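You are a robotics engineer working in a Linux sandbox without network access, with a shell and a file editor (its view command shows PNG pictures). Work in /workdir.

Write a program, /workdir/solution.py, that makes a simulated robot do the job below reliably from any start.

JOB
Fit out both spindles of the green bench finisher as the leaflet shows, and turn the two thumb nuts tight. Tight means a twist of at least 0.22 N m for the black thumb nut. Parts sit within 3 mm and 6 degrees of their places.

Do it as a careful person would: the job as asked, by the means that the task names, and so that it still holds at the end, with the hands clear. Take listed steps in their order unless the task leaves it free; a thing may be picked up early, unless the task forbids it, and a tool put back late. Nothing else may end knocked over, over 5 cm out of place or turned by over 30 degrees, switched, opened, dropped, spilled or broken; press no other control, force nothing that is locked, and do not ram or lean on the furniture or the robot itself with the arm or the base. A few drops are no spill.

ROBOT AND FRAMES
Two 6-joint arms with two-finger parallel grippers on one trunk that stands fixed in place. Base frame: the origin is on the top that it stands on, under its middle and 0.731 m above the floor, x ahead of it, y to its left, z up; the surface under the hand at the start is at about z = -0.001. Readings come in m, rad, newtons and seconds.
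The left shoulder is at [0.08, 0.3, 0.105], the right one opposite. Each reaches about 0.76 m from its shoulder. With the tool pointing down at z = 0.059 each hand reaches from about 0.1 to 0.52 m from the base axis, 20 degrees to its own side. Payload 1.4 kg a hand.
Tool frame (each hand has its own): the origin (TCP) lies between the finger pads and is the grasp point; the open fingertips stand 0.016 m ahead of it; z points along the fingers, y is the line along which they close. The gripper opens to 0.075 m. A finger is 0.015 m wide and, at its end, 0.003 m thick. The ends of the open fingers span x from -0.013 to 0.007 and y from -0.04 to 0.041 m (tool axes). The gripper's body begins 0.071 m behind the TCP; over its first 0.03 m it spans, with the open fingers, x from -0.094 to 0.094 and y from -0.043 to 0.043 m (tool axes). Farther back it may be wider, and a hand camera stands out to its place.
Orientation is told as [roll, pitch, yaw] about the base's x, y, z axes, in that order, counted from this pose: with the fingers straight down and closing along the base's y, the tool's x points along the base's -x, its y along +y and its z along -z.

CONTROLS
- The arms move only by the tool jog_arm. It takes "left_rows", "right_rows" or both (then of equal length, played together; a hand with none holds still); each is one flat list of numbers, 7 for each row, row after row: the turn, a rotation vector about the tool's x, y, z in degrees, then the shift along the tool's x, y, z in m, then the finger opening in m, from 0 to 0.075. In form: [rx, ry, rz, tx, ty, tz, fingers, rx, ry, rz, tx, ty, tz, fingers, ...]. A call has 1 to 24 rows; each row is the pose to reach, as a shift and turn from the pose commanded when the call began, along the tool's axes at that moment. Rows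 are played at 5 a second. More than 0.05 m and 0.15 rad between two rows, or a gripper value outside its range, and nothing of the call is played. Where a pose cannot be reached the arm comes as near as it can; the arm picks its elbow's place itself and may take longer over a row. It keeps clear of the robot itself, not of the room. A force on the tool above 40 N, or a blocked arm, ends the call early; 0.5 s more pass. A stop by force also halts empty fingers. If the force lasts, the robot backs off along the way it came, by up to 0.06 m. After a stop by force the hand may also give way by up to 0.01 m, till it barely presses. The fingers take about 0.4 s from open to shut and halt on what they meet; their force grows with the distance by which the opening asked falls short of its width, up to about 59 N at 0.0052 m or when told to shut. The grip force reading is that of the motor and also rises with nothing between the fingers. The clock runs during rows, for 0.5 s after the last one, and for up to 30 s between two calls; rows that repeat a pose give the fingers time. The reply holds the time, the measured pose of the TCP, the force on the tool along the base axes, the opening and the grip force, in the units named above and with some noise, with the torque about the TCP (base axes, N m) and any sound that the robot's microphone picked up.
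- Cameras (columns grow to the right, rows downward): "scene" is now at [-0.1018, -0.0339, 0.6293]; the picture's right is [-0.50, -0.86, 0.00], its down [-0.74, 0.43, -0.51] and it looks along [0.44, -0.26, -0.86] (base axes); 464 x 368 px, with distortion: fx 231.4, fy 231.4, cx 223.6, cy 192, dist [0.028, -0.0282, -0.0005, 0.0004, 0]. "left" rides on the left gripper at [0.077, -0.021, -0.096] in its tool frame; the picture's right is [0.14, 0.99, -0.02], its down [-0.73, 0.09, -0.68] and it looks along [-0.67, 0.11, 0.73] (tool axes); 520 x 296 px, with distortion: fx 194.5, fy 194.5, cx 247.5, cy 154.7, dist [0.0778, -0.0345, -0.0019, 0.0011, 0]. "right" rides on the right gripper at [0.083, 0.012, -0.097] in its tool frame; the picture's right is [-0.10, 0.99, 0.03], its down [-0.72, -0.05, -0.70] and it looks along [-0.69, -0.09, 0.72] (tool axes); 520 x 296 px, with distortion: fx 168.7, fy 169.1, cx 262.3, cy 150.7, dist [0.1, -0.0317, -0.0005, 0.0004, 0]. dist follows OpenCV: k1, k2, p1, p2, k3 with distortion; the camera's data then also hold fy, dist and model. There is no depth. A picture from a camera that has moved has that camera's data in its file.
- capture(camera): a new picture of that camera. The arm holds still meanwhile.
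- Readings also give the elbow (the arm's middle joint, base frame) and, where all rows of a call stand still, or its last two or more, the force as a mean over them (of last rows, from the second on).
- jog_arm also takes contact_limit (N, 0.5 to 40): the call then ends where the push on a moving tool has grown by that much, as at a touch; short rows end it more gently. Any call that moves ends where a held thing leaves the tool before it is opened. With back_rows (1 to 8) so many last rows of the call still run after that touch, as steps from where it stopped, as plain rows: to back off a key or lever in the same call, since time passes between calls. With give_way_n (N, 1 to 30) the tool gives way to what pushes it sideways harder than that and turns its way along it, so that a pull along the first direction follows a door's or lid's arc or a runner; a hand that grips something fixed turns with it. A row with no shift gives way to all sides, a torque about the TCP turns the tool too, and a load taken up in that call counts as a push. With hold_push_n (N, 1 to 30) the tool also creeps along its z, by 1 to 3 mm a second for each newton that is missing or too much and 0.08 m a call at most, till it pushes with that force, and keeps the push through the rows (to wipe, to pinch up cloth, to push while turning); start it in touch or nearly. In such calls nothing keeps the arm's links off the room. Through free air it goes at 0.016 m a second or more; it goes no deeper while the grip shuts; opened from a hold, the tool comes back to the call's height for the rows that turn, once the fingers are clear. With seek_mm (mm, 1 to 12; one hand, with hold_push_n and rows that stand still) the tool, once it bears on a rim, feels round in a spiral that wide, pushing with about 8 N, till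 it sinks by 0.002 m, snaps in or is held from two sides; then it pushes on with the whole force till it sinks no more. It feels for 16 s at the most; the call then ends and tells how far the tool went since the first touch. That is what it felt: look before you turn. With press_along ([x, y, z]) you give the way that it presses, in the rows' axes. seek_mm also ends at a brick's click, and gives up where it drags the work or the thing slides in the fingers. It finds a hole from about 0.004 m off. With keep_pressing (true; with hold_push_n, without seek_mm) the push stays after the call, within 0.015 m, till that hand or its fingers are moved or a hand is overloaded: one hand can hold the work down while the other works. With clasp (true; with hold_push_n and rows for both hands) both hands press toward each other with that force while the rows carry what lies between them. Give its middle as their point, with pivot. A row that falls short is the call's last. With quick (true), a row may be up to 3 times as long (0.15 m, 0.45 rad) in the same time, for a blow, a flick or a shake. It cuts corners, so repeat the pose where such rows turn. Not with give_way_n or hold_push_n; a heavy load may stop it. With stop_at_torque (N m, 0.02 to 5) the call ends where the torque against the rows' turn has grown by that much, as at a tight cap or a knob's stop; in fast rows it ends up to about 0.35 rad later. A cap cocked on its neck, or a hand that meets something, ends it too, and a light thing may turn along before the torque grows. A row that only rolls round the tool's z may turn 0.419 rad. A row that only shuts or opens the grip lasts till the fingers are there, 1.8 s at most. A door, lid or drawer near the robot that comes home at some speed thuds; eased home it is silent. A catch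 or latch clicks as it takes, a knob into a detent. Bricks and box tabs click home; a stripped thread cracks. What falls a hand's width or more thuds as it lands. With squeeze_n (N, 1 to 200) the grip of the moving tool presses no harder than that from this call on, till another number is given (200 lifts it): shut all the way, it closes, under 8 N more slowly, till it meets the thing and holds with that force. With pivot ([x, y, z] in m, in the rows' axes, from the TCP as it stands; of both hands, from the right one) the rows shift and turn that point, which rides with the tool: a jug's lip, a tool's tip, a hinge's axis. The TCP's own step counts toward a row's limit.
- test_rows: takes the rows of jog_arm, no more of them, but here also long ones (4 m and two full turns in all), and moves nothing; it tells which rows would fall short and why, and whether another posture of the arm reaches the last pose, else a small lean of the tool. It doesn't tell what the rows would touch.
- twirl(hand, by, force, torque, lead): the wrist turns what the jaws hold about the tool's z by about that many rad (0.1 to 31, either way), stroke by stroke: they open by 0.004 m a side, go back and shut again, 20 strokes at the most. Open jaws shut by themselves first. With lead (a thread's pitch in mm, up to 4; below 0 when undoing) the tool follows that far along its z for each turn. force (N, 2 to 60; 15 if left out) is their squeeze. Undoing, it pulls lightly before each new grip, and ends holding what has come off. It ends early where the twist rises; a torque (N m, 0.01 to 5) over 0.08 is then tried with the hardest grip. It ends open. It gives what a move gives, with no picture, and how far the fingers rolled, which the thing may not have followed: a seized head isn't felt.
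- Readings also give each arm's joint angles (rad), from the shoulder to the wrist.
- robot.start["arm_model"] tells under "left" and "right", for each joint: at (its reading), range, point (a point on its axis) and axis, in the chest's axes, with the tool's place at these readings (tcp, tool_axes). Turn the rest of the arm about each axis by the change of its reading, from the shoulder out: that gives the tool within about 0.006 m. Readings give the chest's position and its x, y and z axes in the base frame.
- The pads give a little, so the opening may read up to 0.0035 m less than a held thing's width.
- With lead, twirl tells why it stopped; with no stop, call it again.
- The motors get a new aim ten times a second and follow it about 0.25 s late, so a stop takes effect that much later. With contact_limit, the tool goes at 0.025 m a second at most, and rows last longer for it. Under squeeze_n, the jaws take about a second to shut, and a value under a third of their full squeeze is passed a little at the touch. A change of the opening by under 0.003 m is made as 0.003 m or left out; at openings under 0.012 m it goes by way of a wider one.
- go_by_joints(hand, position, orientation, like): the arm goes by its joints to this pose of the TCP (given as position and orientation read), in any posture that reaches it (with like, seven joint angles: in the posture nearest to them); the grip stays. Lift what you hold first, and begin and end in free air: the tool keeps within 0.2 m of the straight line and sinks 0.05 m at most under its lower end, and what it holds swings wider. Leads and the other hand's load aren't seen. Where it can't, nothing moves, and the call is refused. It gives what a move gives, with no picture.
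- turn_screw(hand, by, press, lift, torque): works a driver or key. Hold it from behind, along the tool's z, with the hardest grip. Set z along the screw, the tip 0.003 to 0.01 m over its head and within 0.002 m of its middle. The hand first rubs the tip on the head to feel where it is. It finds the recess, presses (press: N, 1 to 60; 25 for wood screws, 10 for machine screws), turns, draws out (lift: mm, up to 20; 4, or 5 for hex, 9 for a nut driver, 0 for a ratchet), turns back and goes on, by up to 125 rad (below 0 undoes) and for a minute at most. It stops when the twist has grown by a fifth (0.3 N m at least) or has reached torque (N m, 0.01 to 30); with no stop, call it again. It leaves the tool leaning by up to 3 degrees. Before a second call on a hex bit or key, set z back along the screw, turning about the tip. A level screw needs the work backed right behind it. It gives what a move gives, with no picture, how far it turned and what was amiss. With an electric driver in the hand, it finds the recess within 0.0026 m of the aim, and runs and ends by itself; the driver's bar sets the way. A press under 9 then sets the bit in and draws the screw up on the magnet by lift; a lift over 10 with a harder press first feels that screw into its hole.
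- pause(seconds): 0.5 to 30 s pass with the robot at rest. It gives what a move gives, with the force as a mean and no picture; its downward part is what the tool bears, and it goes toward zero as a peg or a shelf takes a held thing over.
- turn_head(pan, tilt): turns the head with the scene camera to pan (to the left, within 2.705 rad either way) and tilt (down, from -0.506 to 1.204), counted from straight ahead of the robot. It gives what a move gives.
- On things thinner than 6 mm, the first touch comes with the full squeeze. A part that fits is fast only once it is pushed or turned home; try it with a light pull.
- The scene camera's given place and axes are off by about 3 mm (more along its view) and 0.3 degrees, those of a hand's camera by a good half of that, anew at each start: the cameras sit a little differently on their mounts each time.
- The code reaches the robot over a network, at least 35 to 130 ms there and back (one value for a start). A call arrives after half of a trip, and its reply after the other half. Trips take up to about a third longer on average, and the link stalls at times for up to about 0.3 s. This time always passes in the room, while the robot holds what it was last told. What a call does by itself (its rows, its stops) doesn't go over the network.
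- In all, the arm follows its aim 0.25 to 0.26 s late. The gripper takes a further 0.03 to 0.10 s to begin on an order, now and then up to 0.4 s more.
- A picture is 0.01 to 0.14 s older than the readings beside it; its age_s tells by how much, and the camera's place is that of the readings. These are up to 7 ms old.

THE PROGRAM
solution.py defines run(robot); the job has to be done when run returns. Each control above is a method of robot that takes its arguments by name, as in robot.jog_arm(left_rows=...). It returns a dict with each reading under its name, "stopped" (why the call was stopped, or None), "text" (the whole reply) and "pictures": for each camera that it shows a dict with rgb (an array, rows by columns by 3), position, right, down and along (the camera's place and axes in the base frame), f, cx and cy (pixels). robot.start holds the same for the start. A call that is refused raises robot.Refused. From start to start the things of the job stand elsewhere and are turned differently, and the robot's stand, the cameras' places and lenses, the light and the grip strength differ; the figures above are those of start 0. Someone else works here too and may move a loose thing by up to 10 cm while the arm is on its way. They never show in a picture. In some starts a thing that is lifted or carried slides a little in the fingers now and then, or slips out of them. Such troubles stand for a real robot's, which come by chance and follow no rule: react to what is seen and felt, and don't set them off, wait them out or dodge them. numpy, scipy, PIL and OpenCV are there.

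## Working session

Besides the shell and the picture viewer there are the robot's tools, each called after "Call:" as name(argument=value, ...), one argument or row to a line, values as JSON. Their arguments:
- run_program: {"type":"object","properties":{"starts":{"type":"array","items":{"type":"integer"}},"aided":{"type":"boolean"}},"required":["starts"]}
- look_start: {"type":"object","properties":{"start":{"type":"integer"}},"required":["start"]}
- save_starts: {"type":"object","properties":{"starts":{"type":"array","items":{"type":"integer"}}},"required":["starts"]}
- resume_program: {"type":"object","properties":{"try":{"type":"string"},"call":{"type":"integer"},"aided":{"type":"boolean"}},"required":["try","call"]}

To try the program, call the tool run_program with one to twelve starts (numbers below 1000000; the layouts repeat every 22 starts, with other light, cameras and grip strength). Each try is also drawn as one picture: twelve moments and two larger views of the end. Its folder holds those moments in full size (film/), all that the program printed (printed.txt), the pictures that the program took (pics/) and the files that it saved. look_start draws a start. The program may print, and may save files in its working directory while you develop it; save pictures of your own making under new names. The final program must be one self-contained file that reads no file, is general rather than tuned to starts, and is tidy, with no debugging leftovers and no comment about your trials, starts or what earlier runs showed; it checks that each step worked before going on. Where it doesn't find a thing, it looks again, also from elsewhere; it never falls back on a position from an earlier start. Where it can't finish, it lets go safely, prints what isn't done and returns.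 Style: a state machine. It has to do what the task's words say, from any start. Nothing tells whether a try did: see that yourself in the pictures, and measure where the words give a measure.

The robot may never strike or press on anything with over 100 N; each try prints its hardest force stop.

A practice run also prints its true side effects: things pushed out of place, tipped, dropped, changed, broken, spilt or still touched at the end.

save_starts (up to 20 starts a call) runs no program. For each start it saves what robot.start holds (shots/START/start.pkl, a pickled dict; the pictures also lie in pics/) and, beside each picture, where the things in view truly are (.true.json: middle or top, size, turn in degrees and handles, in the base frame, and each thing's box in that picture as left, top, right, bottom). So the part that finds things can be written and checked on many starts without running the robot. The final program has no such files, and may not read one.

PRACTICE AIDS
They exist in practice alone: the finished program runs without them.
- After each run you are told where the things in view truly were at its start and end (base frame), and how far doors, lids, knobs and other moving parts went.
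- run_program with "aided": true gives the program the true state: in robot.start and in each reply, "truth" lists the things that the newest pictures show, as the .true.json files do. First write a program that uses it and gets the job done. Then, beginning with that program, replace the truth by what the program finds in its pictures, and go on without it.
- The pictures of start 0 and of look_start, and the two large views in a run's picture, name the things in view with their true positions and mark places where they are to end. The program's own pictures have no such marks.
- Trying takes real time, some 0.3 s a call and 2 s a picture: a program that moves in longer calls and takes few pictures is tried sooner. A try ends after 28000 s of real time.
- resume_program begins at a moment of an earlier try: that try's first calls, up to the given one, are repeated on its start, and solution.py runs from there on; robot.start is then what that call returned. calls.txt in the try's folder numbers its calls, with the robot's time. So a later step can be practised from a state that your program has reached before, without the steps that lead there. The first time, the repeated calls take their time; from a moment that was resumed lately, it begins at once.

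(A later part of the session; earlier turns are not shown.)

```bash
cd /workdir && cat mk.sh && wc -l src/*.py && cat src/a_geometry.py src/b_parts.py
```

```text
#!/bin/sh
cd /workdir; if [ -n "$1" ]; then cat src/*.py dev/harness.py dev/$1.py > solution.py; else cat src/*.py | grep -v '^ *DEBUG(' > solution.py; fi; python -m py_compile solution.py
  308 src/a_geometry.py
  161 src/b_parts.py
  357 src/c_bench.py
  298 src/d_arm.py
  641 src/e_job.py
 1765 total
"""Fits out both spindles of the bench finisher as its leaflet shows and turns the thumb nuts tight."""
import contextlib
import itertools
import re
from collections import Counter, defaultdict, namedtuple

import cv2
import numpy as np
from scipy import ndimage
from scipy.spatial.transform import Rotation

# ---------------------------------------------------------------- geometry

DOWN = np.diag([-1.0, 1.0, -1.0])
UP = np.array([0.0, 0.0, 1.0])
norm = np.linalg.norm


def rot(axis, angle):
    """Rotation matrices about a base axis (0, 1, 2), for one angle or many."""
    c, s = np.cos(angle), np.sin(angle)
    i, j = (axis + 1) % 3, (axis + 2) % 3
    m = np.zeros(np.shape(angle) + (3, 3))
    m[..., axis, axis] = 1.0
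    m[..., i, i], m[..., j, j], m[..., i, j], m[..., j, i] = c, c, -s, s
    return m


def euler(angles):
    return rot(2, angles[..., 2]) @ rot(1, angles[..., 1]) @ rot(0, angles[..., 0])


def rotvec(m):
    return Rotation.from_matrix(m).as_rotvec()


def apply(m, v):
    return np.einsum("...ij,...j->...i", m, v)


def unit(v):
    return v / np.maximum(norm(v, axis=-1, keepdims=True), 1e-12)


def wrap(angle):
    return (angle + np.pi) % (2 * np.pi) - np.pi


def spokes(count):
    """Level unit vectors, evenly spread round the compass."""
    return rot(2, np.arange(count) * 2 * np.pi / count)[..., 0]


def lattice(*axes):
    return np.stack(np.meshgrid(*axes, indexing="ij"), axis=-1).squeeze()


def resample(rows, known, wanted):
    return np.column_stack([np.interp(wanted, known, column) for column in rows.T])


def attitude(heading, lean):
    """Tool axes with level jaws; the fingers lean by `lean` toward `heading`."""
    return rot(2, heading) @ rot(1, -np.asarray(lean)) @ DOWN


def read_pose(reply, hand):
    return np.array(reply[hand + "_position"], float), euler(np.array(reply[hand + "_orientation"], float)) @ DOWN


class Box(namedtuple("Box", "middle axes half")):
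    def distance(self, points):
        beyond = np.abs((points - self.middle) @ self.axes) - self.half
        return norm(np.maximum(beyond, 0), axis=-1) + np.minimum(beyond.max(axis=-1), 0)

    def cloud(self):
        return self.middle + (lattice(*[np.linspace(-1, 1, 12)] * 3).reshape(-1, 3) * self.half) @ self.axes.T


class Post(namedtuple("Post", "top radius")):
    def distance(self, points):
        aside = np.hypot(points[..., 0] - self.top[0], points[..., 1] - self.top[1]) - self.radius
        above = points[..., 2] - self.top[2]
        return np.hypot(np.maximum(aside, 0), np.maximum(above, 0)) + np.minimum(np.maximum(aside, above), 0)


# ---------------------------------------------------------------- the arm's shape and kinematics

def finger_cloud():
    """Points on the skin of one finger, in tool axes, with its pad at y = 0."""
    depth = [-0.065, -0.05, -0.037, -0.02, 0.0, 0.015]
    back = [-0.095, -0.095, -0.06, -0.042, -0.021, -0.005]
    thick = [0.034, 0.034, 0.024, 0.016, 0.007, 0.003]
    points = []
    for z in np.linspace(-0.065, 0.015, 11):
        far = np.interp(z, depth, back)
        for x in np.linspace(far, 0.008, int((0.008 - far) / 0.012) + 2):
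            points += [(x, 0.0, z), (x, np.interp(z, depth, thick), z)]
    return np.array(points)


FINGER = finger_cloud()
PALM = lattice(np.linspace(-0.095, 0.01, 9), np.linspace(-0.045, 0.045, 8), [-0.06, -0.078, -0.095]).reshape(-1, 3)


def gripper_clouds(opening):
    finger = FINGER + [0, opening / 2, 0]
    return [finger, finger * [1, -1, 1], PALM]


class Chain:
    """Kinematics of one arm as its motors read it. Its angles: azimuth, three pitches, wrist yaw and roll."""

    def __init__(self, start, hand):
        moving = [0, 1, 3, 4, 5, 6]
        model = start["arm_model"][hand]
        chest = np.array(start["chest position"])
        point = np.array(model["point"])[moving] + chest
        axis = np.array(model["axis"])[moving]
        tcp = np.array(model["tcp"]) + chest
        tool = Rotation.from_matrix(np.array(model["tool_axes"]).T).as_matrix()
        plane = rot(2, np.arctan2(-axis[1, 0], axis[1, 1]))
        wrist = point[5] + axis[5] * ((point[4] - point[5]) @ axis[5])
        self.base = np.array([point[0, 0], point[0, 1], point[1, 2]])
        self.offset = (point[1] - self.base) @ plane[:, 0]
        self.links = norm(np.diff([point[1], point[2], point[3], wrist], axis=0), axis=1)
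        self.hand = tool.T @ (tcp - wrist)
        q = self.inverse(tcp, tool)
        pitched = plane @ rot(1, q[1] + q[2] + q[3])
        sign = np.sign(np.sum(axis * [UP, plane[:, 1], plane[:, 1], plane[:, 1], pitched[:, 0], tool[:, 2]], axis=1))
        ends = q + sign * (np.array(model["range"])[moving].T - np.array(model["at"])[moving])
        self.low, self.high = ends.min(axis=0), ends.max(axis=0)

    def skeleton(self, q):
        """Shoulder, elbow, wrist pitch, wrist yaw and TCP points, and the tool's axes."""
        turn = rot(2, q[..., 0])
        points = [self.base + turn[..., 0] * self.offset]
        for k in range(3):
            turn = turn @ rot(1, q[..., k + 1])
            points.append(points[-1] + turn[..., 2] * self.links[k])
        turn = turn @ rot(0, q[..., 4]) @ rot(2, q[..., 5])
        points.append(points[-1] + turn @ self.hand)
        return np.stack(points, axis=-2), turn

    def forward(self, q):
        points, turn = self.skeleton(q)
        return points[..., 4, :], turn

    def inverse(self, position, turn):
        """Elbow-up angles for tool poses; NaN where the arm is too short."""
        wrist = position - turn @ self.hand - self.base
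        azimuth = np.arctan2(wrist[..., 1], wrist[..., 0])
        local = rot(2, -azimuth) @ turn
        pitch = np.arctan2(local[..., 0, 2], local[..., 2, 2]) % (2 * np.pi)
        yaw = -np.arcsin(np.clip(local[..., 1, 2], -1, 1))
        roll = np.arctan2(local[..., 1, 0], local[..., 1, 1])
        upper, fore, neck = self.links
        out = np.hypot(wrist[..., 0], wrist[..., 1]) - self.offset - neck * np.sin(pitch)
        high = wrist[..., 2] - neck * np.cos(pitch)
        cosine = (out ** 2 + high ** 2 - upper ** 2 - fore ** 2) / (2 * upper * fore)
        elbow = np.arccos(np.where(np.abs(cosine) <= 1, cosine, np.nan))
        shoulder = np.arctan2(out, high) - np.arctan2(fore * np.sin(elbow), upper + fore * np.cos(elbow))
        return np.stack([azimuth, shoulder, elbow, pitch - shoulder - elbow, yaw, roll], axis=-1)

    def posture(self, polar):
        """Angles for the TCP's azimuth, distance and height from the arm's foot, and its heading, lean and roll."""
        azimuth, distance, height, heading, lean, roll = np.moveaxis(np.asarray(polar, float), -1, 0)
        position = self.base * [1, 1, 0] + apply(rot(2, azimuth), np.stack([distance, 0 * distance, height], axis=-1))
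        return self.inverse(position, euler(np.stack([roll, -lean, azimuth + heading], axis=-1)) @ DOWN)

    def polar(self, q):
        position, turn = self.forward(q)
        x, y = (position - self.base)[:2]
        roll, pitch, heading = Rotation.from_matrix(rot(2, -np.arctan2(y, x)) @ turn @ DOWN).as_euler("xyz")
        return np.array([np.arctan2(y, x), np.hypot(x, y), position[2], heading, -pitch, roll])

    def slack(self, q):
        """The least distance of the joints from their stops; negative where out of reach."""
        return np.nan_to_num(np.minimum(q - self.low, self.high - q).min(axis=-1), nan=-9.0)


class Rig:
    """An arm with the fitted errors of its readings: where its tool and its camera truly are."""

    # Expected sizes of: joint offsets, sag under weight, backlash, gain, and the poses of base, tool and camera.
    SPREAD = np.array([[0.02, 0.02, 0.04, 0.05, 0.04, 0.04], [1e-6, 0.04, 0.06, 0.08, 0.06, 1e-6],
                       [0.003] + [0.001] * 5, [0.006] * 6, [0.01, 0.004, 0.006, 0.006, 0.02, 0.006],
                       [0.002] * 3 + [0.004] * 3, [0.0008] * 3 + [0.003] * 3])

    def __init__(self, start, hand):
        self.chain = Chain(start, hand)
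        view = View(hand, start["pictures"][hand])
        position, turn = read_pose(start, hand)
        self.eye, self.eye_axes = turn.T @ (view.position - position), turn.T @ view.axes
        self.errors = np.zeros_like(self.SPREAD)

    def pose(self, q, sense=0.0, errors=None):
        """The true pose of the TCP for read angles; `sense` is the way each joint last moved."""
        offset, sag, backlash, gain, base, tool, _ = np.moveaxis(self.errors if errors is None else errors, -2, 0)
        points, _ = self.chain.skeleton(q)
        lever = ((2 * points[..., 3:4, :] + points[..., 4:, :]) / 3 - points) @ rot(2, q[..., 0])
        lever = lever[..., [0, 0, 1, 2, 3, 3], [0, 0, 0, 0, 1, 1]]
        middle = (self.chain.low + self.chain.high) / 2
        position, turn = self.chain.forward(q + offset + sag * lever + backlash * sense + gain * (q - middle))
        tilt = euler(base[..., 3:])
        position = apply(tilt, position + apply(turn, tool[..., :3]) - self.chain.base)
        return position + self.chain.base + base[..., :3], tilt @ turn @ euler(tool[..., 3:])

    def angles(self, position, turn):
        """The read angles at which the TCP truly has this pose."""
        aim, aim_turn = position, turn
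        for _ in range(4):
            got, got_turn = self.pose(self.chain.inverse(aim, aim_turn))
            aim, aim_turn = aim + position - got, turn @ np.swapaxes(got_turn, -1, -2) @ aim_turn
        return self.chain.inverse(aim, aim_turn)

    def state(self, view, sense):
        turn = view.axes @ self.eye_axes.T
        return np.array([self.chain.inverse(view.position - turn @ self.eye, turn), sense])

    def camera(self, state, errors):
        position, turn = self.pose(state[..., 0, :], state[..., 1, :], errors)
        mount = errors[..., -1, :]
        return position + apply(turn, self.eye + mount[..., :3]), turn @ euler(mount[..., 3:]) @ self.eye_axes


class Mast:
    """The scene camera with the fitted error of its mount."""

    SPREAD = np.array([0.003, 0.003, 0.006, 0.005, 0.005, 0.005])

    def __init__(self):
        self.errors = np.zeros(6)

    @staticmethod
    def state(view, _):
        return np.vstack([view.axes, view.position])

    @staticmethod
    def camera(state, errors):
        axes = state[..., :3, :]
        return state[..., 3, :] + apply(axes, errors[..., :3]), axes @ euler(errors[..., 3:])


# ---------------------------------------------------------------- pictures

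class View:
    """One picture with its camera's lens and place."""

    def __init__(self, camera, picture):
        self.camera = camera
        self.rgb = np.asarray(picture["rgb"])
        self.focal = np.array([picture["f"], picture.get("fy", picture["f"])])
        self.centre = np.array([picture["cx"], picture["cy"]]) - 0.5
        self.dist = np.array(picture.get("dist", np.zeros(5)), float)
        self.axes = Rotation.from_matrix(np.column_stack([picture[k] for k in ("right", "down", "along")])).as_matrix()
        self.position = np.array(picture["position"], float)
        self.state = self.table_tone = None
        self.free = np.ones(self.rgb.shape[:2], np.uint8)
        corner = norm(np.maximum(self.centre, self.rgb.shape[1::-1] - self.centre) / self.focal)
        radii = np.linspace(0, 4, 400)
        bent = self._bend(np.column_stack([radii, 0 * radii]))[:, 0]
        self.widest = radii[np.argmax((bent > 1.3 * corner) | (np.gradient(bent, radii) < 0.3) | (radii > 3.9))]

    def _bend(self, xy):
        k1, k2, p1, p2, k3 = self.dist
        x, y = xy[..., 0], xy[..., 1]
        r2 = x * x + y * y
        gain = 1 + r2 * (k1 + r2 * (k2 + r2 * k3))
        return np.stack([x * gain + 2 * p1 * x * y + p2 * (r2 + 2 * x * x),
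                         y * gain + p1 * (r2 + 2 * y * y) + 2 * p2 * x * y], axis=-1)

    def project(self, points):
        """Pixels of points in the base frame; far outside the picture for points out of sight."""
        local = (points - self.position) @ self.axes
        xy = local[..., :2] / np.maximum(local[..., 2:], 1e-4)
        hidden = np.sum(xy * xy, axis=-1, keepdims=True) > self.widest ** 2
        return np.where(hidden, -1e4, self._bend(np.where(hidden, 0, xy)) * self.focal + self.centre)

    def slide(self, point, level):
        """The point at another level on the same line of sight."""
        return self.position + (point - self.position) * (level - self.position[2]) / (point[2] - self.position[2])

    def grain(self, point):
        """The length that a pixel spans at a point."""
        return max((point - self.position) @ self.axes[:, 2], 0.02) / self.focal[0]

    def cover(self, cloud):
        """Marks what a convex body hides."""
        pixels = self.project(cloud).reshape(-1, 2)
        pixels = pixels[pixels[:, 0] > -5e3].astype(np.int32)
        if len(pixels) > 2:
            cv2.fillConvexPoly(self.free, cv2.convexHull(pixels), 0)

    def _read(self, image, points, **how):
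        pixels = self.project(points).astype(np.float32)
        rows = pixels.reshape(-1, pixels.shape[-2] if pixels.ndim > 1 else 1, 2)
        return cv2.remap(image, rows, None, **how).reshape(pixels.shape[:-1] + image.shape[2:])

    def shows(self, points):
        return self._read(self.free, points, interpolation=cv2.INTER_NEAREST) > 0

    def sample(self, points):
        """The picture's colours at points in the base frame."""
        return self._read(self.rgb, points, interpolation=cv2.INTER_CUBIC,
                          borderMode=cv2.BORDER_REPLICATE).astype(np.float32)


def trace(view, points, normals, tangents, reach):
    """Where the sharpest edge lies along each normal, and how clearly it runs along the tangent (0 to 1)."""
    steps = np.linspace(-reach, reach, 17)
    colours = view.sample(points[:, None] + normals[:, None] * steps[:, None])
    slope = norm(ndimage.gaussian_filter1d(colours, 1.2, axis=1, order=1, mode="nearest"), axis=2)
    rows, peak = np.arange(len(points)), slope[:, 1:-1].argmax(axis=1) + 1
    before, at, after = (slope[rows, peak + k] for k in (-1, 0, 1))
    offset = steps[peak] + reach / 8 * np.clip(0.5 * (after - before) / np.maximum(2 * at - before - after, 1e-6), -1, 1)
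    edge, step = points + normals * offset[:, None], 0.7 * view.grain(points[0])
    near = view.sample(edge + step * np.array([normals, -normals, tangents, -tangents]))
    across, along = np.sum((near[::2] - near[1::2]) ** 2, axis=2)
    noise = 0.08 * (near.mean(axis=(0, 2)) + 20)
    return offset, view.shows(edge) * np.maximum(across - along, 0) / (across + along + noise ** 2)


def fit_outline(view, points, normals, rounds=(2.5, 1.5)):
    """The level shift that lays an outline on the picture's edges, and how well each point then fits."""
    shift, grain = np.zeros(3), view.grain(points[0])
    terms = np.column_stack([normals[:, :2], np.ones(len(points))])
    for reach in rounds:
        offset, distinct = trace(view, points + shift, normals, np.cross(UP, normals), reach * max(grain, 0.0012))
        step = np.zeros(3)
        for width in (2.0, 1.0, 0.6, 0.4, 0.4):
            weight = distinct / (1 + ((terms @ step - offset) / (width * grain)) ** 2)
            step = np.linalg.solve(terms.T * weight @ terms + np.diag([0.1, 0.1, 2.0]), terms.T * weight @ offset)
        shift[:2] += step[:2]
    step[2] = np.clip(step[2], -0.4 * grain, 0.4 * grain)
    return shift, distinct * np.exp(-((terms @ step - offset) / (0.4 * grain + 0.0005)) ** 2)


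def fit_rings(view, centre, radii, rounds=(2.5, 1.5)):
    """The middle of concentric level circles near `centre`, and how well each circle shows."""
    normals = np.tile(spokes(40), (len(radii), 1))
    points = centre + normals * np.repeat(radii, 40)[:, None]
    shift, fit = fit_outline(view, points, normals, rounds)
    shown = view.shows(points + shift).reshape(-1, 40).sum(axis=1)
    return centre + shift, fit.reshape(-1, 40).sum(axis=1) / np.maximum(shown, 20)


def tone(colours):
    """Colours as brightness, red against green, and yellow against blue, on a log scale."""
    return np.log(colours + 12.0) @ np.array([[1 / 3, 1, 0.5], [1 / 3, -1, 0.5], [1 / 3, 0, -1]], np.float32)


# ---------------------------------------------------------------- the parts

# Sizes in m, before the common scale of the set. `face` is the radius of the top face that shows round the
# hole, `grip` the radius and `wall` the height of what the fingers can hold. The tones of the top face and of
# the side (or the bristles) are counted from the tone of the table round the part, each as (lowest, highest).
Kind = namedtuple("Kind", "name radius height hole face grip wall top side")
WOOD = ((-0.05, 0.2, 0.35), (0.45, 0.42, 0.68))
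RUBBER = ((-0.65, 0.02, 0.02), (-0.1, 0.12, 0.18))
FLANGE = Kind("flange", 0.019, 0.010, 0.0062, 0.019, 0.019, 0.010,
              ((-0.12, 0.0, 0.02), (0.55, 0.12, 0.2)), ((-0.5, -0.02, 0.0), (0.3, 0.1, 0.15)))
SPACER = Kind("spacer", 0.0125, 0.015, 0.0062, 0.0125, 0.0125, 0.015,
              ((-0.4, -0.45, -0.8), (0.3, -0.08, -0.27)), ((-1.4, -0.6, -0.9), (0.1, -0.05, -0.15)))
RED_DRUM = Kind("red drum", 0.026, 0.032, 0.0062, 0.025, 0.026, 0.032, RUBBER, ((-1.4, 0.25, 0.1), (-0.1, 0.9, 0.6)))
YELLOW_DRUM = Kind("yellow drum", 0.021, 0.028, 0.0062, 0.0195, 0.021, 0.028, RUBBER, ((-0.9, 0.1, 0.4), (0.3, 0.35, 1.4)))
BRASS_DISC = Kind("brass disc", 0.0215, 0.016, 0.0062, 0.0215, 0.0215, 0.016,
                  ((-0.7, 0.05, 0.6), (0.5, 0.4, 1.7)), ((-1.2, 0.12, 0.6), (0.3, 0.38, 1.7)))
BLACK_BRUSH = Kind("black brush", 0.040, 0.036, 0.0062, 0.018, 0.018, 0.013, WOOD, ((-1.6, 0.0, -0.02), (-0.5, 0.13, 0.12)))
BROWN_BRUSH = Kind("brown brush", 0.040, 0.036, 0.0062, 0.018, 0.018, 0.013, WOOD, ((-1.2, 0.25, 0.3), (-0.3, 0.47, 0.55)))
MOP = Kind("mop", 0.027, 0.020, 0.0062, 0.027, 0.027, 0.020,
           ((0.4, 0.02, 0.0), (1.1, 0.11, 0.16)), ((-0.3, 0.0, 0.0), (1.0, 0.11, 0.2)))
NUT = Kind("thumb nut", 0.017, 0.018, 0.005, 0.017, 0.017, 0.018,
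           ((-1.0, 0.0, -0.03), (-0.2, 0.11, 0.1)), ((-1.7, -0.06, -0.06), (-0.45, 0.07, 0.08)))
KINDS = (FLANGE, SPACER, RED_DRUM, YELLOW_DRUM, BRASS_DISC, BLACK_BRUSH, BROWN_BRUSH, MOP, NUT)
SOFT = (RED_DRUM, YELLOW_DRUM, MOP)

# The leaflet's steps: a part and its spindle (0 is the left one, for sanding; 1 the right one, for polishing).
SIDES = ("left", "right")
STEPS = ((FLANGE, 0), (FLANGE, 1), (BLACK_BRUSH, 1), (RED_DRUM, 0), (MOP, 1), (SPACER, 0), (SPACER, 1),
         (YELLOW_DRUM, 0), (BROWN_BRUSH, 1), (SPACER, 0), (BRASS_DISC, 0), (FLANGE, 0), (FLANGE, 1),
         (NUT, 0), (NUT, 1))


def tone_at(view, points):
    """The middle tone at those points that a view shows, counted from the table's."""
    shown = view.shows(points)
    return np.median(tone(view.sample(points[shown])), axis=0) - view.table_tone if shown.sum() > 2 else np.full(3, np.nan)


def tone_misfit(seen, bounds):
    return np.nansum(((seen - np.clip(seen, *bounds)) / [0.25, 0.1, 0.15]) ** 2)


def face_tone(view, top, kind, scale):
    return tone_at(view, top + spokes(32) * (kind.hole + kind.face) / 2 * scale)


def tone_match(view, top, kind, scale):
    """How well the colours round `top` suit a kind of part, from 0 to 1."""
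    ways = spokes(32)
    around = tone_at(view, top + (ways * (kind.radius + 0.012) - UP * kind.height / 2) * scale)
    light = np.clip(np.nan_to_num(around), -0.6, 0.3) * [1, 0, 0]
    misfit = tone_misfit(face_tone(view, top, kind, scale) - light, kind.top)
    if kind.grip < kind.radius:
        misfit += tone_misfit(tone_at(view, top + (ways * 0.77 * kind.radius - UP * kind.wall) * scale) - light, kind.side)
    else:
        rim = top + ways[np.argsort(ways @ (top - view.position))[:10]] * (kind.radius - 0.0008) * scale
        sight = view.position - rim[0]
        wall_pixels = kind.height * (sight @ unit(rim[0] - top)) / sight[2] / view.grain(top)
        wall = [tone_at(view, rim - UP * share * kind.height * scale) - light for share in (0.0, 0.4)]
        misfit += np.clip(wall_pixels / 4, 0.05, 1) * min(12, *(tone_misfit(seen, kind.side) for seen in wall))
    return np.exp(-0.5 * misfit)


def ring_finder(view, grid, usable):
    """A function that scores, for a radius, how well a ring of edges runs round each point of a level grid."""
    cell = norm(grid[1, 0] - grid[0, 0])
    flat = cv2.GaussianBlur(np.log(view.sample(grid) + 15), (0, 0), 0.8)
    across, along = cv2.Sobel(flat, -1, 1, 0) / 8, cv2.Sobel(flat, -1, 0, 1) / 8
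    a, b, c = (across * across).mean(axis=2), (along * along).mean(axis=2), (across * along).mean(axis=2)
    straight, slanted = (usable * field / (a + b + 0.02 ** 2) for field in (a - b, 2 * c))

    def ring(radius):
        radius = radius / cell
        y, x = np.mgrid[-int(radius + 3):int(radius + 4), -int(radius + 3):int(radius + 4)]
        weight = np.exp(-0.5 * ((np.hypot(x, y) - radius) / 0.7) ** 2)
        kernel = weight / weight.sum() * np.exp(2j * np.arctan2(y, x))
        return cv2.filter2D(straight, -1, kernel.real.copy()) + cv2.filter2D(slanted, -1, kernel.imag.copy())

    return ring


def ring_candidates(view, grid, usable, scale):
    """Places on a level grid that have two concentric rings of edges round them."""
    ring = ring_finder(view, grid, usable)
    hole = np.maximum(ring(0.0048 * scale), ring(0.0063 * scale))
    rim = np.max([ring(radius * scale) for radius in np.arange(0.0125, 0.03, 0.0015)], axis=0)
    score = np.maximum(hole, 0) * rim * usable
    return grid[(score == ndimage.maximum_filter(score, 13)) & (score > 0.12)]


def find_close(view, top, kind, scale, reach, rises):
    """Finds a part's top face near `top` in a close view, at one of some levels; returns its middle and a score."""
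    steps = np.arange(-1, 1, 0.0006 / (kind.face * scale + reach + 0.003)) * (kind.face * scale + reach + 0.003)
    grid = top + lattice(steps, steps, [0.0])
    ring, near = ring_finder(view, grid, view.shows(grid)), norm(grid - top, axis=2) < reach
    best = (top, -1.0)
    for rise in rises:
        zoom = scale * (view.position[2] - top[2]) / (view.position[2] - top[2] - rise)
        score = near * (0.35 * ring(kind.hole * zoom) + 0.65 * ring(kind.face * zoom)) - 5 * abs(rise)
        if score.max() > best[1]:
            peak = tuple(slice(max(k - 1, 0), k + 2) for k in np.unravel_index(score.argmax(), score.shape))
            weight = np.maximum(score[peak] - 0.7 * score.max(), 1e-9)
            best = view.slide(np.tensordot(weight, grid[peak]) / weight.sum(), top[2] + rise), score.max()
    return best


def judge(view, point, table, scale):
    """For each kind of part that may lie on the line of sight through `point`: its score and its top's middle."""
    verdicts = {}
    for kind in KINDS:
        top = view.slide(point, table + kind.height * scale)
        if tone_match(view, top, kind, scale) > 0.05:
            top, (hole, face) = fit_rings(view, top, np.array([kind.hole, kind.face]) * scale)
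            verdicts[kind] = (hole ** 0.35 * face ** 0.65 * tone_match(view, top, kind, scale), top)
    return verdicts
```

```bash
cd /workdir && cat src/d_arm.py
```

```text
# ---------------------------------------------------------------- moving an arm

WIDE = 0.075
AMPLE = 0.03
SHOULDER, ELBOW = 1, 2
LEVERS = np.array([0.45, 0.45, 0.4, 0.33, 0.33, 0.3])


class Load(namedtuple("Load", "kind top axis")):
    """A part in the fingers, with the middle of its top face and its upward axis in tool axes."""

    @property
    def lean(self):
        return np.arctan2(-self.axis[0], -self.axis[2])


class Trouble(Exception):
    """A step did not work as planned."""


class Arm:
    """Drives one soft arm by its joint angles, making up for the joints' friction."""

    FRICTION = np.array([0.006, 0.021, 0.018, 0.024, 0.018, 0.017])

    def __init__(self, robot, hand):
        self.robot, self.hand = robot, hand
        self.rig = Rig(robot.start, hand)
        self.chain = self.rig.chain
        self.q = self.aim = self.chain.inverse(*read_pose(robot.start, hand))
        self.opening, self.width = WIDE, robot.start[hand + "_width"]
        self.sense = np.zeros(6)
        self.rest = self.chain.posture([0.3 if hand == "left" else -0.1, 0.19, 0.26, 0, 0.5, 0])
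        self.load = None
        self.twist = 0.0
        self.aim_known = self.surveyed = False

    def pose(self):
        return self.rig.pose(self.q, self.sense)

    def place_of(self, point, q=None):
        position, turn = self.rig.pose(self.q if q is None else q, self.sense)
        return position + turn @ point

    def reach(self, point, place, turn):
        """The angles that bring a point in tool axes to a place, with these tool axes."""
        return self.rig.angles(place - apply(turn, point), turn)

    def azimuth(self, place):
        return np.arctan2(place[1] - self.chain.base[1], place[0] - self.chain.base[0])

    def rows(self, aims):
        """Joint angles in the form that the robot takes."""
        (origin, axes), (position, turn) = self.chain.forward(self.aim), self.chain.forward(aims)
        numbers = [np.degrees(rotvec(axes.T @ turn)), (position - origin) @ axes, np.full(len(aims), self.opening)]
        return {self.hand + "_rows": np.column_stack(numbers).ravel().tolist()}

    def stand_off(self, aims):
        """The robot bars some poses of a folded arm: moves these outward by the least that it accepts."""
        if aims[:, ELBOW].max() < 1.85:
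            return aims
        position, turn = self.chain.forward(aims)
        for _ in range(10):
            barred = re.search(r"short: row ([\d, ]+) \(.*robot's body", self.robot.test_rows(**self.rows(aims))["text"])
            if not barred:
                break
            rows = [int(number) - 1 for number in barred[1].split(",")]
            position[rows] += 0.002 * rot(2, aims[rows, 0])[..., 0]
            aims, self.aim_known = self.chain.inverse(position, turn), False
        return aims

    def play(self, aims, opening=None, **options):
        """Commands these joint angles one after the other; returns why the robot stopped, if it did."""
        if np.isnan(aims).any():
            raise Trouble(f"the {self.hand} arm is too short")
        self.opening = self.opening if opening is None else float(np.clip(opening, 0, WIDE))
        aims = np.vstack([self.aim, np.clip(aims, self.chain.low + 0.004, self.chain.high - 0.004)])
        position, turn = self.chain.forward(aims)
        pieces = np.maximum(norm(np.diff(position, axis=0), axis=1) / 0.046,
                            norm(rotvec(turn[1:] @ turn[:-1].transpose(0, 2, 1)), axis=1) / 0.14).astype(int) + 2
        aims = np.vstack([np.linspace(a, b, count)[1:] for a, b, count in zip(aims, aims[1:], pieces)])
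        for first in range(0, len(aims), 24):
            rows = self.stand_off(aims[first:first + 24])
            reply = self.robot.jog_arm(**self.rows(rows), **options)
            q = self.chain.inverse(*read_pose(reply, self.hand))
            far = np.ptp(np.vstack([self.aim, rows]), axis=0) > 4 * self.FRICTION
            self.sense = np.clip(np.where(far, rows[-1] - q, self.sense * 0.003 + q - self.q) / 0.003, -1, 1)
            self.q, self.width = q, reply[self.hand + "_width"]
            self.twist = reply[self.hand + "_wrist_torque"][2]
            self.aim = rows[-1]
            if reply["stopped"] or "out of reach" in reply["text"]:
                self.aim, self.aim_known = q, False
                return reply["stopped"] or "short of its aim"
        return None

    def renew_aim(self):
        """After a stop the commanded pose is only roughly known: commands the present one anew, if there is room."""
        if not self.aim_known:
            position, turn = self.chain.forward(self.q)
            with contextlib.suppress(self.robot.Refused):
                reply = self.robot.go_by_joints(hand=self.hand, position=position.tolist(),
                                                orientation=Rotation.from_matrix(turn @ DOWN).as_euler("xyz").tolist())
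                self.aim, self.aim_known = self.q, not reply["stopped"]
                self.q = self.chain.inverse(*read_pose(reply, self.hand))

    def leading(self, path):
        """The commands that drag the joints along a path against their friction."""
        aims, aim, expected = [], self.aim, self.q
        for q in path:
            moving = np.abs(q - expected) > 0.002
            aim = np.where(moving, q + np.sign(q - expected) * self.FRICTION, aim)
            expected = np.where(moving, q, expected)
            aims.append(aim)
        return aims

    def command(self, aims, opening=None):
        stopped = self.play(aims, opening)
        if stopped:
            raise Trouble(f"the {self.hand} arm was {stopped}")

    def follow(self, path, opening=None):
        self.command(self.leading([*path, path[-1]]), opening)

    def lift(self, height):
        """Raises the hand straight up from wherever it is, leaning it outward as far as its wrist needs."""
        position, turn = self.chain.forward(self.q)
        path = [self.q]
        while position[2] < height:
            position = position + UP * 0.01
            q = self.chain.inverse(position, turn)
            while q[3] > self.chain.high[3] - 0.04:
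                tip = rot(2, q[0]) @ rot(1, -0.01) @ rot(2, -q[0])
                pivot = np.array([*position[:2], max(0.19, position[2])])
                position, turn = pivot + tip @ (position - pivot), tip @ turn
                q = self.chain.inverse(position, turn)
            path.append(q)
        self.follow(path)

    def nudge(self, change, least):
        """Moves the joints a little; a joint that sticks is pulled harder at each try."""
        way = np.sign(change) * (np.abs(change) > least)
        pull = np.clip((self.aim - self.q) * way, 0.8 * self.FRICTION, 3 * self.FRICTION)
        if way.any():
            self.command([np.where(way, self.q + way * pull + change, self.aim)] * 2)

    def settle(self, goal, within=0.002, tries=5):
        """Corrects the joints in free air until the tool is where the angles `goal` put it."""
        for _ in range(tries):
            if norm(self.chain.forward(goal)[0] - self.chain.forward(self.q)[0]) < within and np.abs(goal - self.q).max() < 0.02:
                break
            self.nudge(0.8 * (goal - self.q), [0.002, 0.004, 0.004, 0.006, 0.006, 0.01])

    def rates(self, point):
        """How fast a point in tool axes moves with each joint."""
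        return (self.place_of(point, self.q + 1e-4 * np.eye(6)) - self.place_of(point)) / 1e-4

    def landing(self, point, level):
        """The angles at which a point in tool axes meets a nearby level when the shoulder alone moves."""
        return self.q + np.eye(6)[SHOULDER] * (level - self.place_of(point)[2]) / self.rates(point)[SHOULDER, 2]

    def dip(self, point, level):
        """Brings a point in tool axes to a nearby level by the shoulder alone, while friction holds the other joints."""
        rows = int(abs(level - self.place_of(point)[2]) / 0.003) + 2
        self.follow(np.linspace(self.q, self.landing(point, level), rows)[1:])

    def take_aim(self, point, target, within=0.0005):
        """Swings the wrist until a point in tool axes will land on `target`."""
        for _ in range(6):
            if norm(self.place_of(point, self.landing(point, target[2])) - target) < within:
                break
            change = np.zeros(6)
            change[3:5] = np.linalg.solve(self.rates(point)[[3, 4, SHOULDER]].T, target - self.place_of(point))[:2]
            self.nudge(np.clip(0.7 * change, -0.04, 0.04), 2.5 * within)

    def grip(self, opening, **options):
        return self.play([self.aim] * 3, opening, **options)


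class Planner:
    """Keeps an arm, and what it holds, clear of everything on the bench."""

    def __init__(self, bench, arms):
        self.bench, self.arms = bench, arms
        self.random = np.random.default_rng(0)

    def obstacles(self, arm, but_parts=(), but_side=None):
        """All that one arm has to keep clear of while the other one rests."""
        bench = self.bench
        found = [bench.body(), bench.leaflet, bench.rack, bench.clutter, *bench.bounds(),
                 Post(UP * 0.12, 0.058), Post(UP * 0.75, 0.035)]
        for other in self.arms.values():
            found.append(Box(other.chain.base * [1, 1, 0], np.eye(3), np.array([0.039, 0.106, 0.018])))
            if other is not arm:
                found += [Post(point + UP * 0.06, 0.08) for point in other.chain.skeleton(other.rest)[0]]
        for side in {0, 1} - {but_side}:
            found += bench.stack(side) + [Post(bench.spindle(side), 0.008)]
        for part in bench.loose():
            if part not in but_parts:
                found += bench.shape(part.kind, bench.top(part))
        return found

    def hand_spheres(self, arm, opening, load):
        """Spheres (x, y, z, radius) in tool axes that cover the gripper, its camera and its load."""
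        camera = arm.rig.eye + arm.rig.eye_axes @ [0.007, 0.012, -0.016]
        points = gripper_clouds(opening)
        if load:
            rim = unit(np.cross(load.axis, spokes(16))) * self.bench.scale
            points += [load.top + rim * load.kind.radius - load.axis * load.kind.height * self.bench.scale * share
                       for share in (0.4, 1.0)]
        return np.vstack([np.pad(np.vstack(points), ((0, 0), (0, 1))), [[*camera, 0.022]],
                          np.linspace([-0.01, 0, -0.12, 0.009], [camera[0], camera[1], -0.12, 0.009], 7),
                          np.linspace([-0.08, -0.02, -0.1, 0.016], [-0.08, 0.02, -0.1, 0.016], 3),
                          np.linspace([-0.044, 0, -0.11, 0.034], [-0.044, 0, -0.18, 0.034], 4)])

    @staticmethod
    def link_spheres(arm, q):
        """Middles of spheres of radius 0.04 along the upper arm, the forearm and the wrist's motor."""
        points, _ = arm.chain.skeleton(q)
        outward = (rot(2, q[..., 0]) @ rot(1, q[..., 1:4].sum(axis=-1)))[..., 0] * -0.07
        points[..., 4, :] = points[..., 3, :] + outward
        share = np.linspace(0.2, 1, 5)[:, None]
        return (points[..., :-1, None, :] * (1 - share) + points[..., 1:, None, :] * share).reshape(q.shape[:-1] + (20, 3))

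    def clearance(self, arm, q, obstacles, opening=None, load=None):
        """For each row of joint angles, the least gap to the obstacles, counted up to AMPLE."""
        spheres = self.hand_spheres(arm, arm.width if opening is None else opening, load)
        q = np.nan_to_num(q)
        position, turn = arm.rig.pose(q)
        hand = position[:, None] + spheres[:, :3] @ turn.transpose(0, 2, 1)
        points = np.concatenate([hand, self.link_spheres(arm, q)[:, 2:]], axis=1)
        radii = np.pad(spheres[:, 3], (0, 18), constant_values=0.04)
        may_touch = np.pad(np.clip(spheres[:, 2] + 0.02, 0, 0.02), (0, 18))
        gaps = np.minimum(points[..., 2] - self.bench.table + may_touch - radii, AMPLE)
        low = points[..., 2] - radii < self.bench.table + 0.045 + AMPLE
        low_points, low_radii = points[low], np.broadcast_to(radii, low.shape)[low]
        for obstacle in obstacles:
            near = obstacle.distance(points[:, ::-3]).min(axis=1) < AMPLE + 0.08
            if isinstance(obstacle, Post) and obstacle.top[2] < self.bench.table + 0.045 and near.any():
                gaps[low] = np.minimum(gaps[low], obstacle.distance(low_points) - low_radii)
            else:
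                gaps[near] = np.minimum(gaps[near], obstacle.distance(points[near]) - radii)
        return np.minimum(gaps.min(axis=1), self.own_clearance(arm, q, spheres))

    @staticmethod
    def own_clearance(arm, q, spheres):
        """The gap between the hand and the space round its own foot and upper arm that the robot keeps it from."""
        joints, turn = arm.chain.skeleton(q)
        hand = joints[:, 4:] + spheres[:, :3] @ turn.transpose(0, 2, 1)
        foot = Box(arm.chain.base * [1, 1, 0], np.eye(3), np.array([0.015, 0.083, 0.047])).distance(hand) - 0.021
        upper, reach = unit(joints[:, 1:2] - joints[:, :1]), hand - joints[:, :1]
        beside = norm(reach - upper * np.maximum(np.sum(reach * upper, axis=2, keepdims=True), 0), axis=2) - 0.042
        return np.min(np.minimum(foot, beside) - spheres[:, 3], axis=1)

    def level_ways(self, arm, goal):
        """Ways within the joints' ranges on which a load stays level, the shortest and lowest first."""
        first, last, count = arm.chain.polar(arm.q), arm.chain.polar(goal), 1500
        shares = np.sort(np.clip(self.random.uniform(-0.5, 1.5, (count, 3, 3)), 0, 1), axis=1)[..., [0, 0, 1, 2, 0, 0]]
        detours = self.random.normal([0, -0.01, 0.04, 0, 0, 0], [0.25, 0.06, 0.04, 0.2, 0, 0], (count, 3, 6))
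        vias = shares * (last - first) + detours * np.linspace(0, 1, count)[:, None, None]
        corners = first + np.concatenate([0 * vias[:, :1], vias, 0 * vias[:, :1] + last - first], axis=1)
        polar = np.linspace(corners[:, :-1], corners[:, 1:], 8, axis=2).reshape(count, -1, 6)
        ways = arm.chain.posture(polar)
        slack = arm.chain.slack(ways)
        good = slack.min(axis=1) >= min(0.02, slack[0, 0], slack[0, -1]) - 0.005
        cost = np.sum(norm(np.diff(ways[good], axis=1) * LEVERS, axis=2) * (0.15 + polar[good, 1:, 2]), axis=1)
        return ways[good][np.argsort(cost)[:400]]

    def any_ways(self, arm, goal):
        """Ways by the joints, with ever wider detours."""
        shares = np.sort(np.clip(self.random.uniform(-0.4, 1.4, (200, 2, 1)), 0.03, 0.97), axis=1)
        detours = self.random.normal([0, -0.5, -0.1, 0.1, 0, 0], [0.15, 0.3, 0.3, 0.3, 0.2, 0.3], (200, 2, 6))
        vias = arm.q + shares * (goal - arm.q) + detours * np.minimum(np.arange(200) / 30, 1)[:, None, None]
        vias = np.clip(vias, arm.chain.low + 0.03, arm.chain.high - 0.03)
        return [np.vstack([arm.q, pair, goal]) for pair in vias if pair[:, 1].min() > -0.75]

    def route(self, arm, goal, opening):
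        """Joint angles, row by row, that lead freely to `goal`, slower where there is little room."""
        obstacles = self.obstacles(arm)
        ends = self.clearance(arm, np.array([arm.q, goal]), obstacles, opening, arm.load) - 0.003
        for ways, margin in itertools.product([self.level_ways, self.any_ways][not arm.load:], (0.022, 0.012)):
            for corners in ways(arm, goal):
                lengths = np.cumsum(norm(np.diff(corners, axis=0, prepend=corners[:1]) * LEVERS, axis=1) + 1e-6)
                along = np.linspace(0, lengths[-1], int(lengths[-1] / 0.015) + 3)
                path = resample(corners, lengths, along)
                wanted = np.minimum(margin, np.minimum(ends[0] + 0.08 * along, ends[1] + 0.08 * along[::-1]))
                if (self.clearance(arm, path[::5], obstacles, opening, arm.load) >= wanted[::5]).all():
                    room = self.clearance(arm, path, obstacles, opening, arm.load)
                    if (room >= wanted).all():
                        pace = np.clip(2 * ndimage.minimum_filter1d(room, 5), 0.012, 0.032 if arm.load else 0.045)
                        rows = np.cumsum(np.diff(along, prepend=0) / pace)
                        return resample(path, rows, np.linspace(0, rows[-1], int(rows[-1]) + 2)[1:])
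        raise Trouble("no free way for the arm")

    def travel(self, arm, goal, opening=None):
        arm.renew_aim()
        arm.follow(self.route(arm, goal, opening), opening)
```

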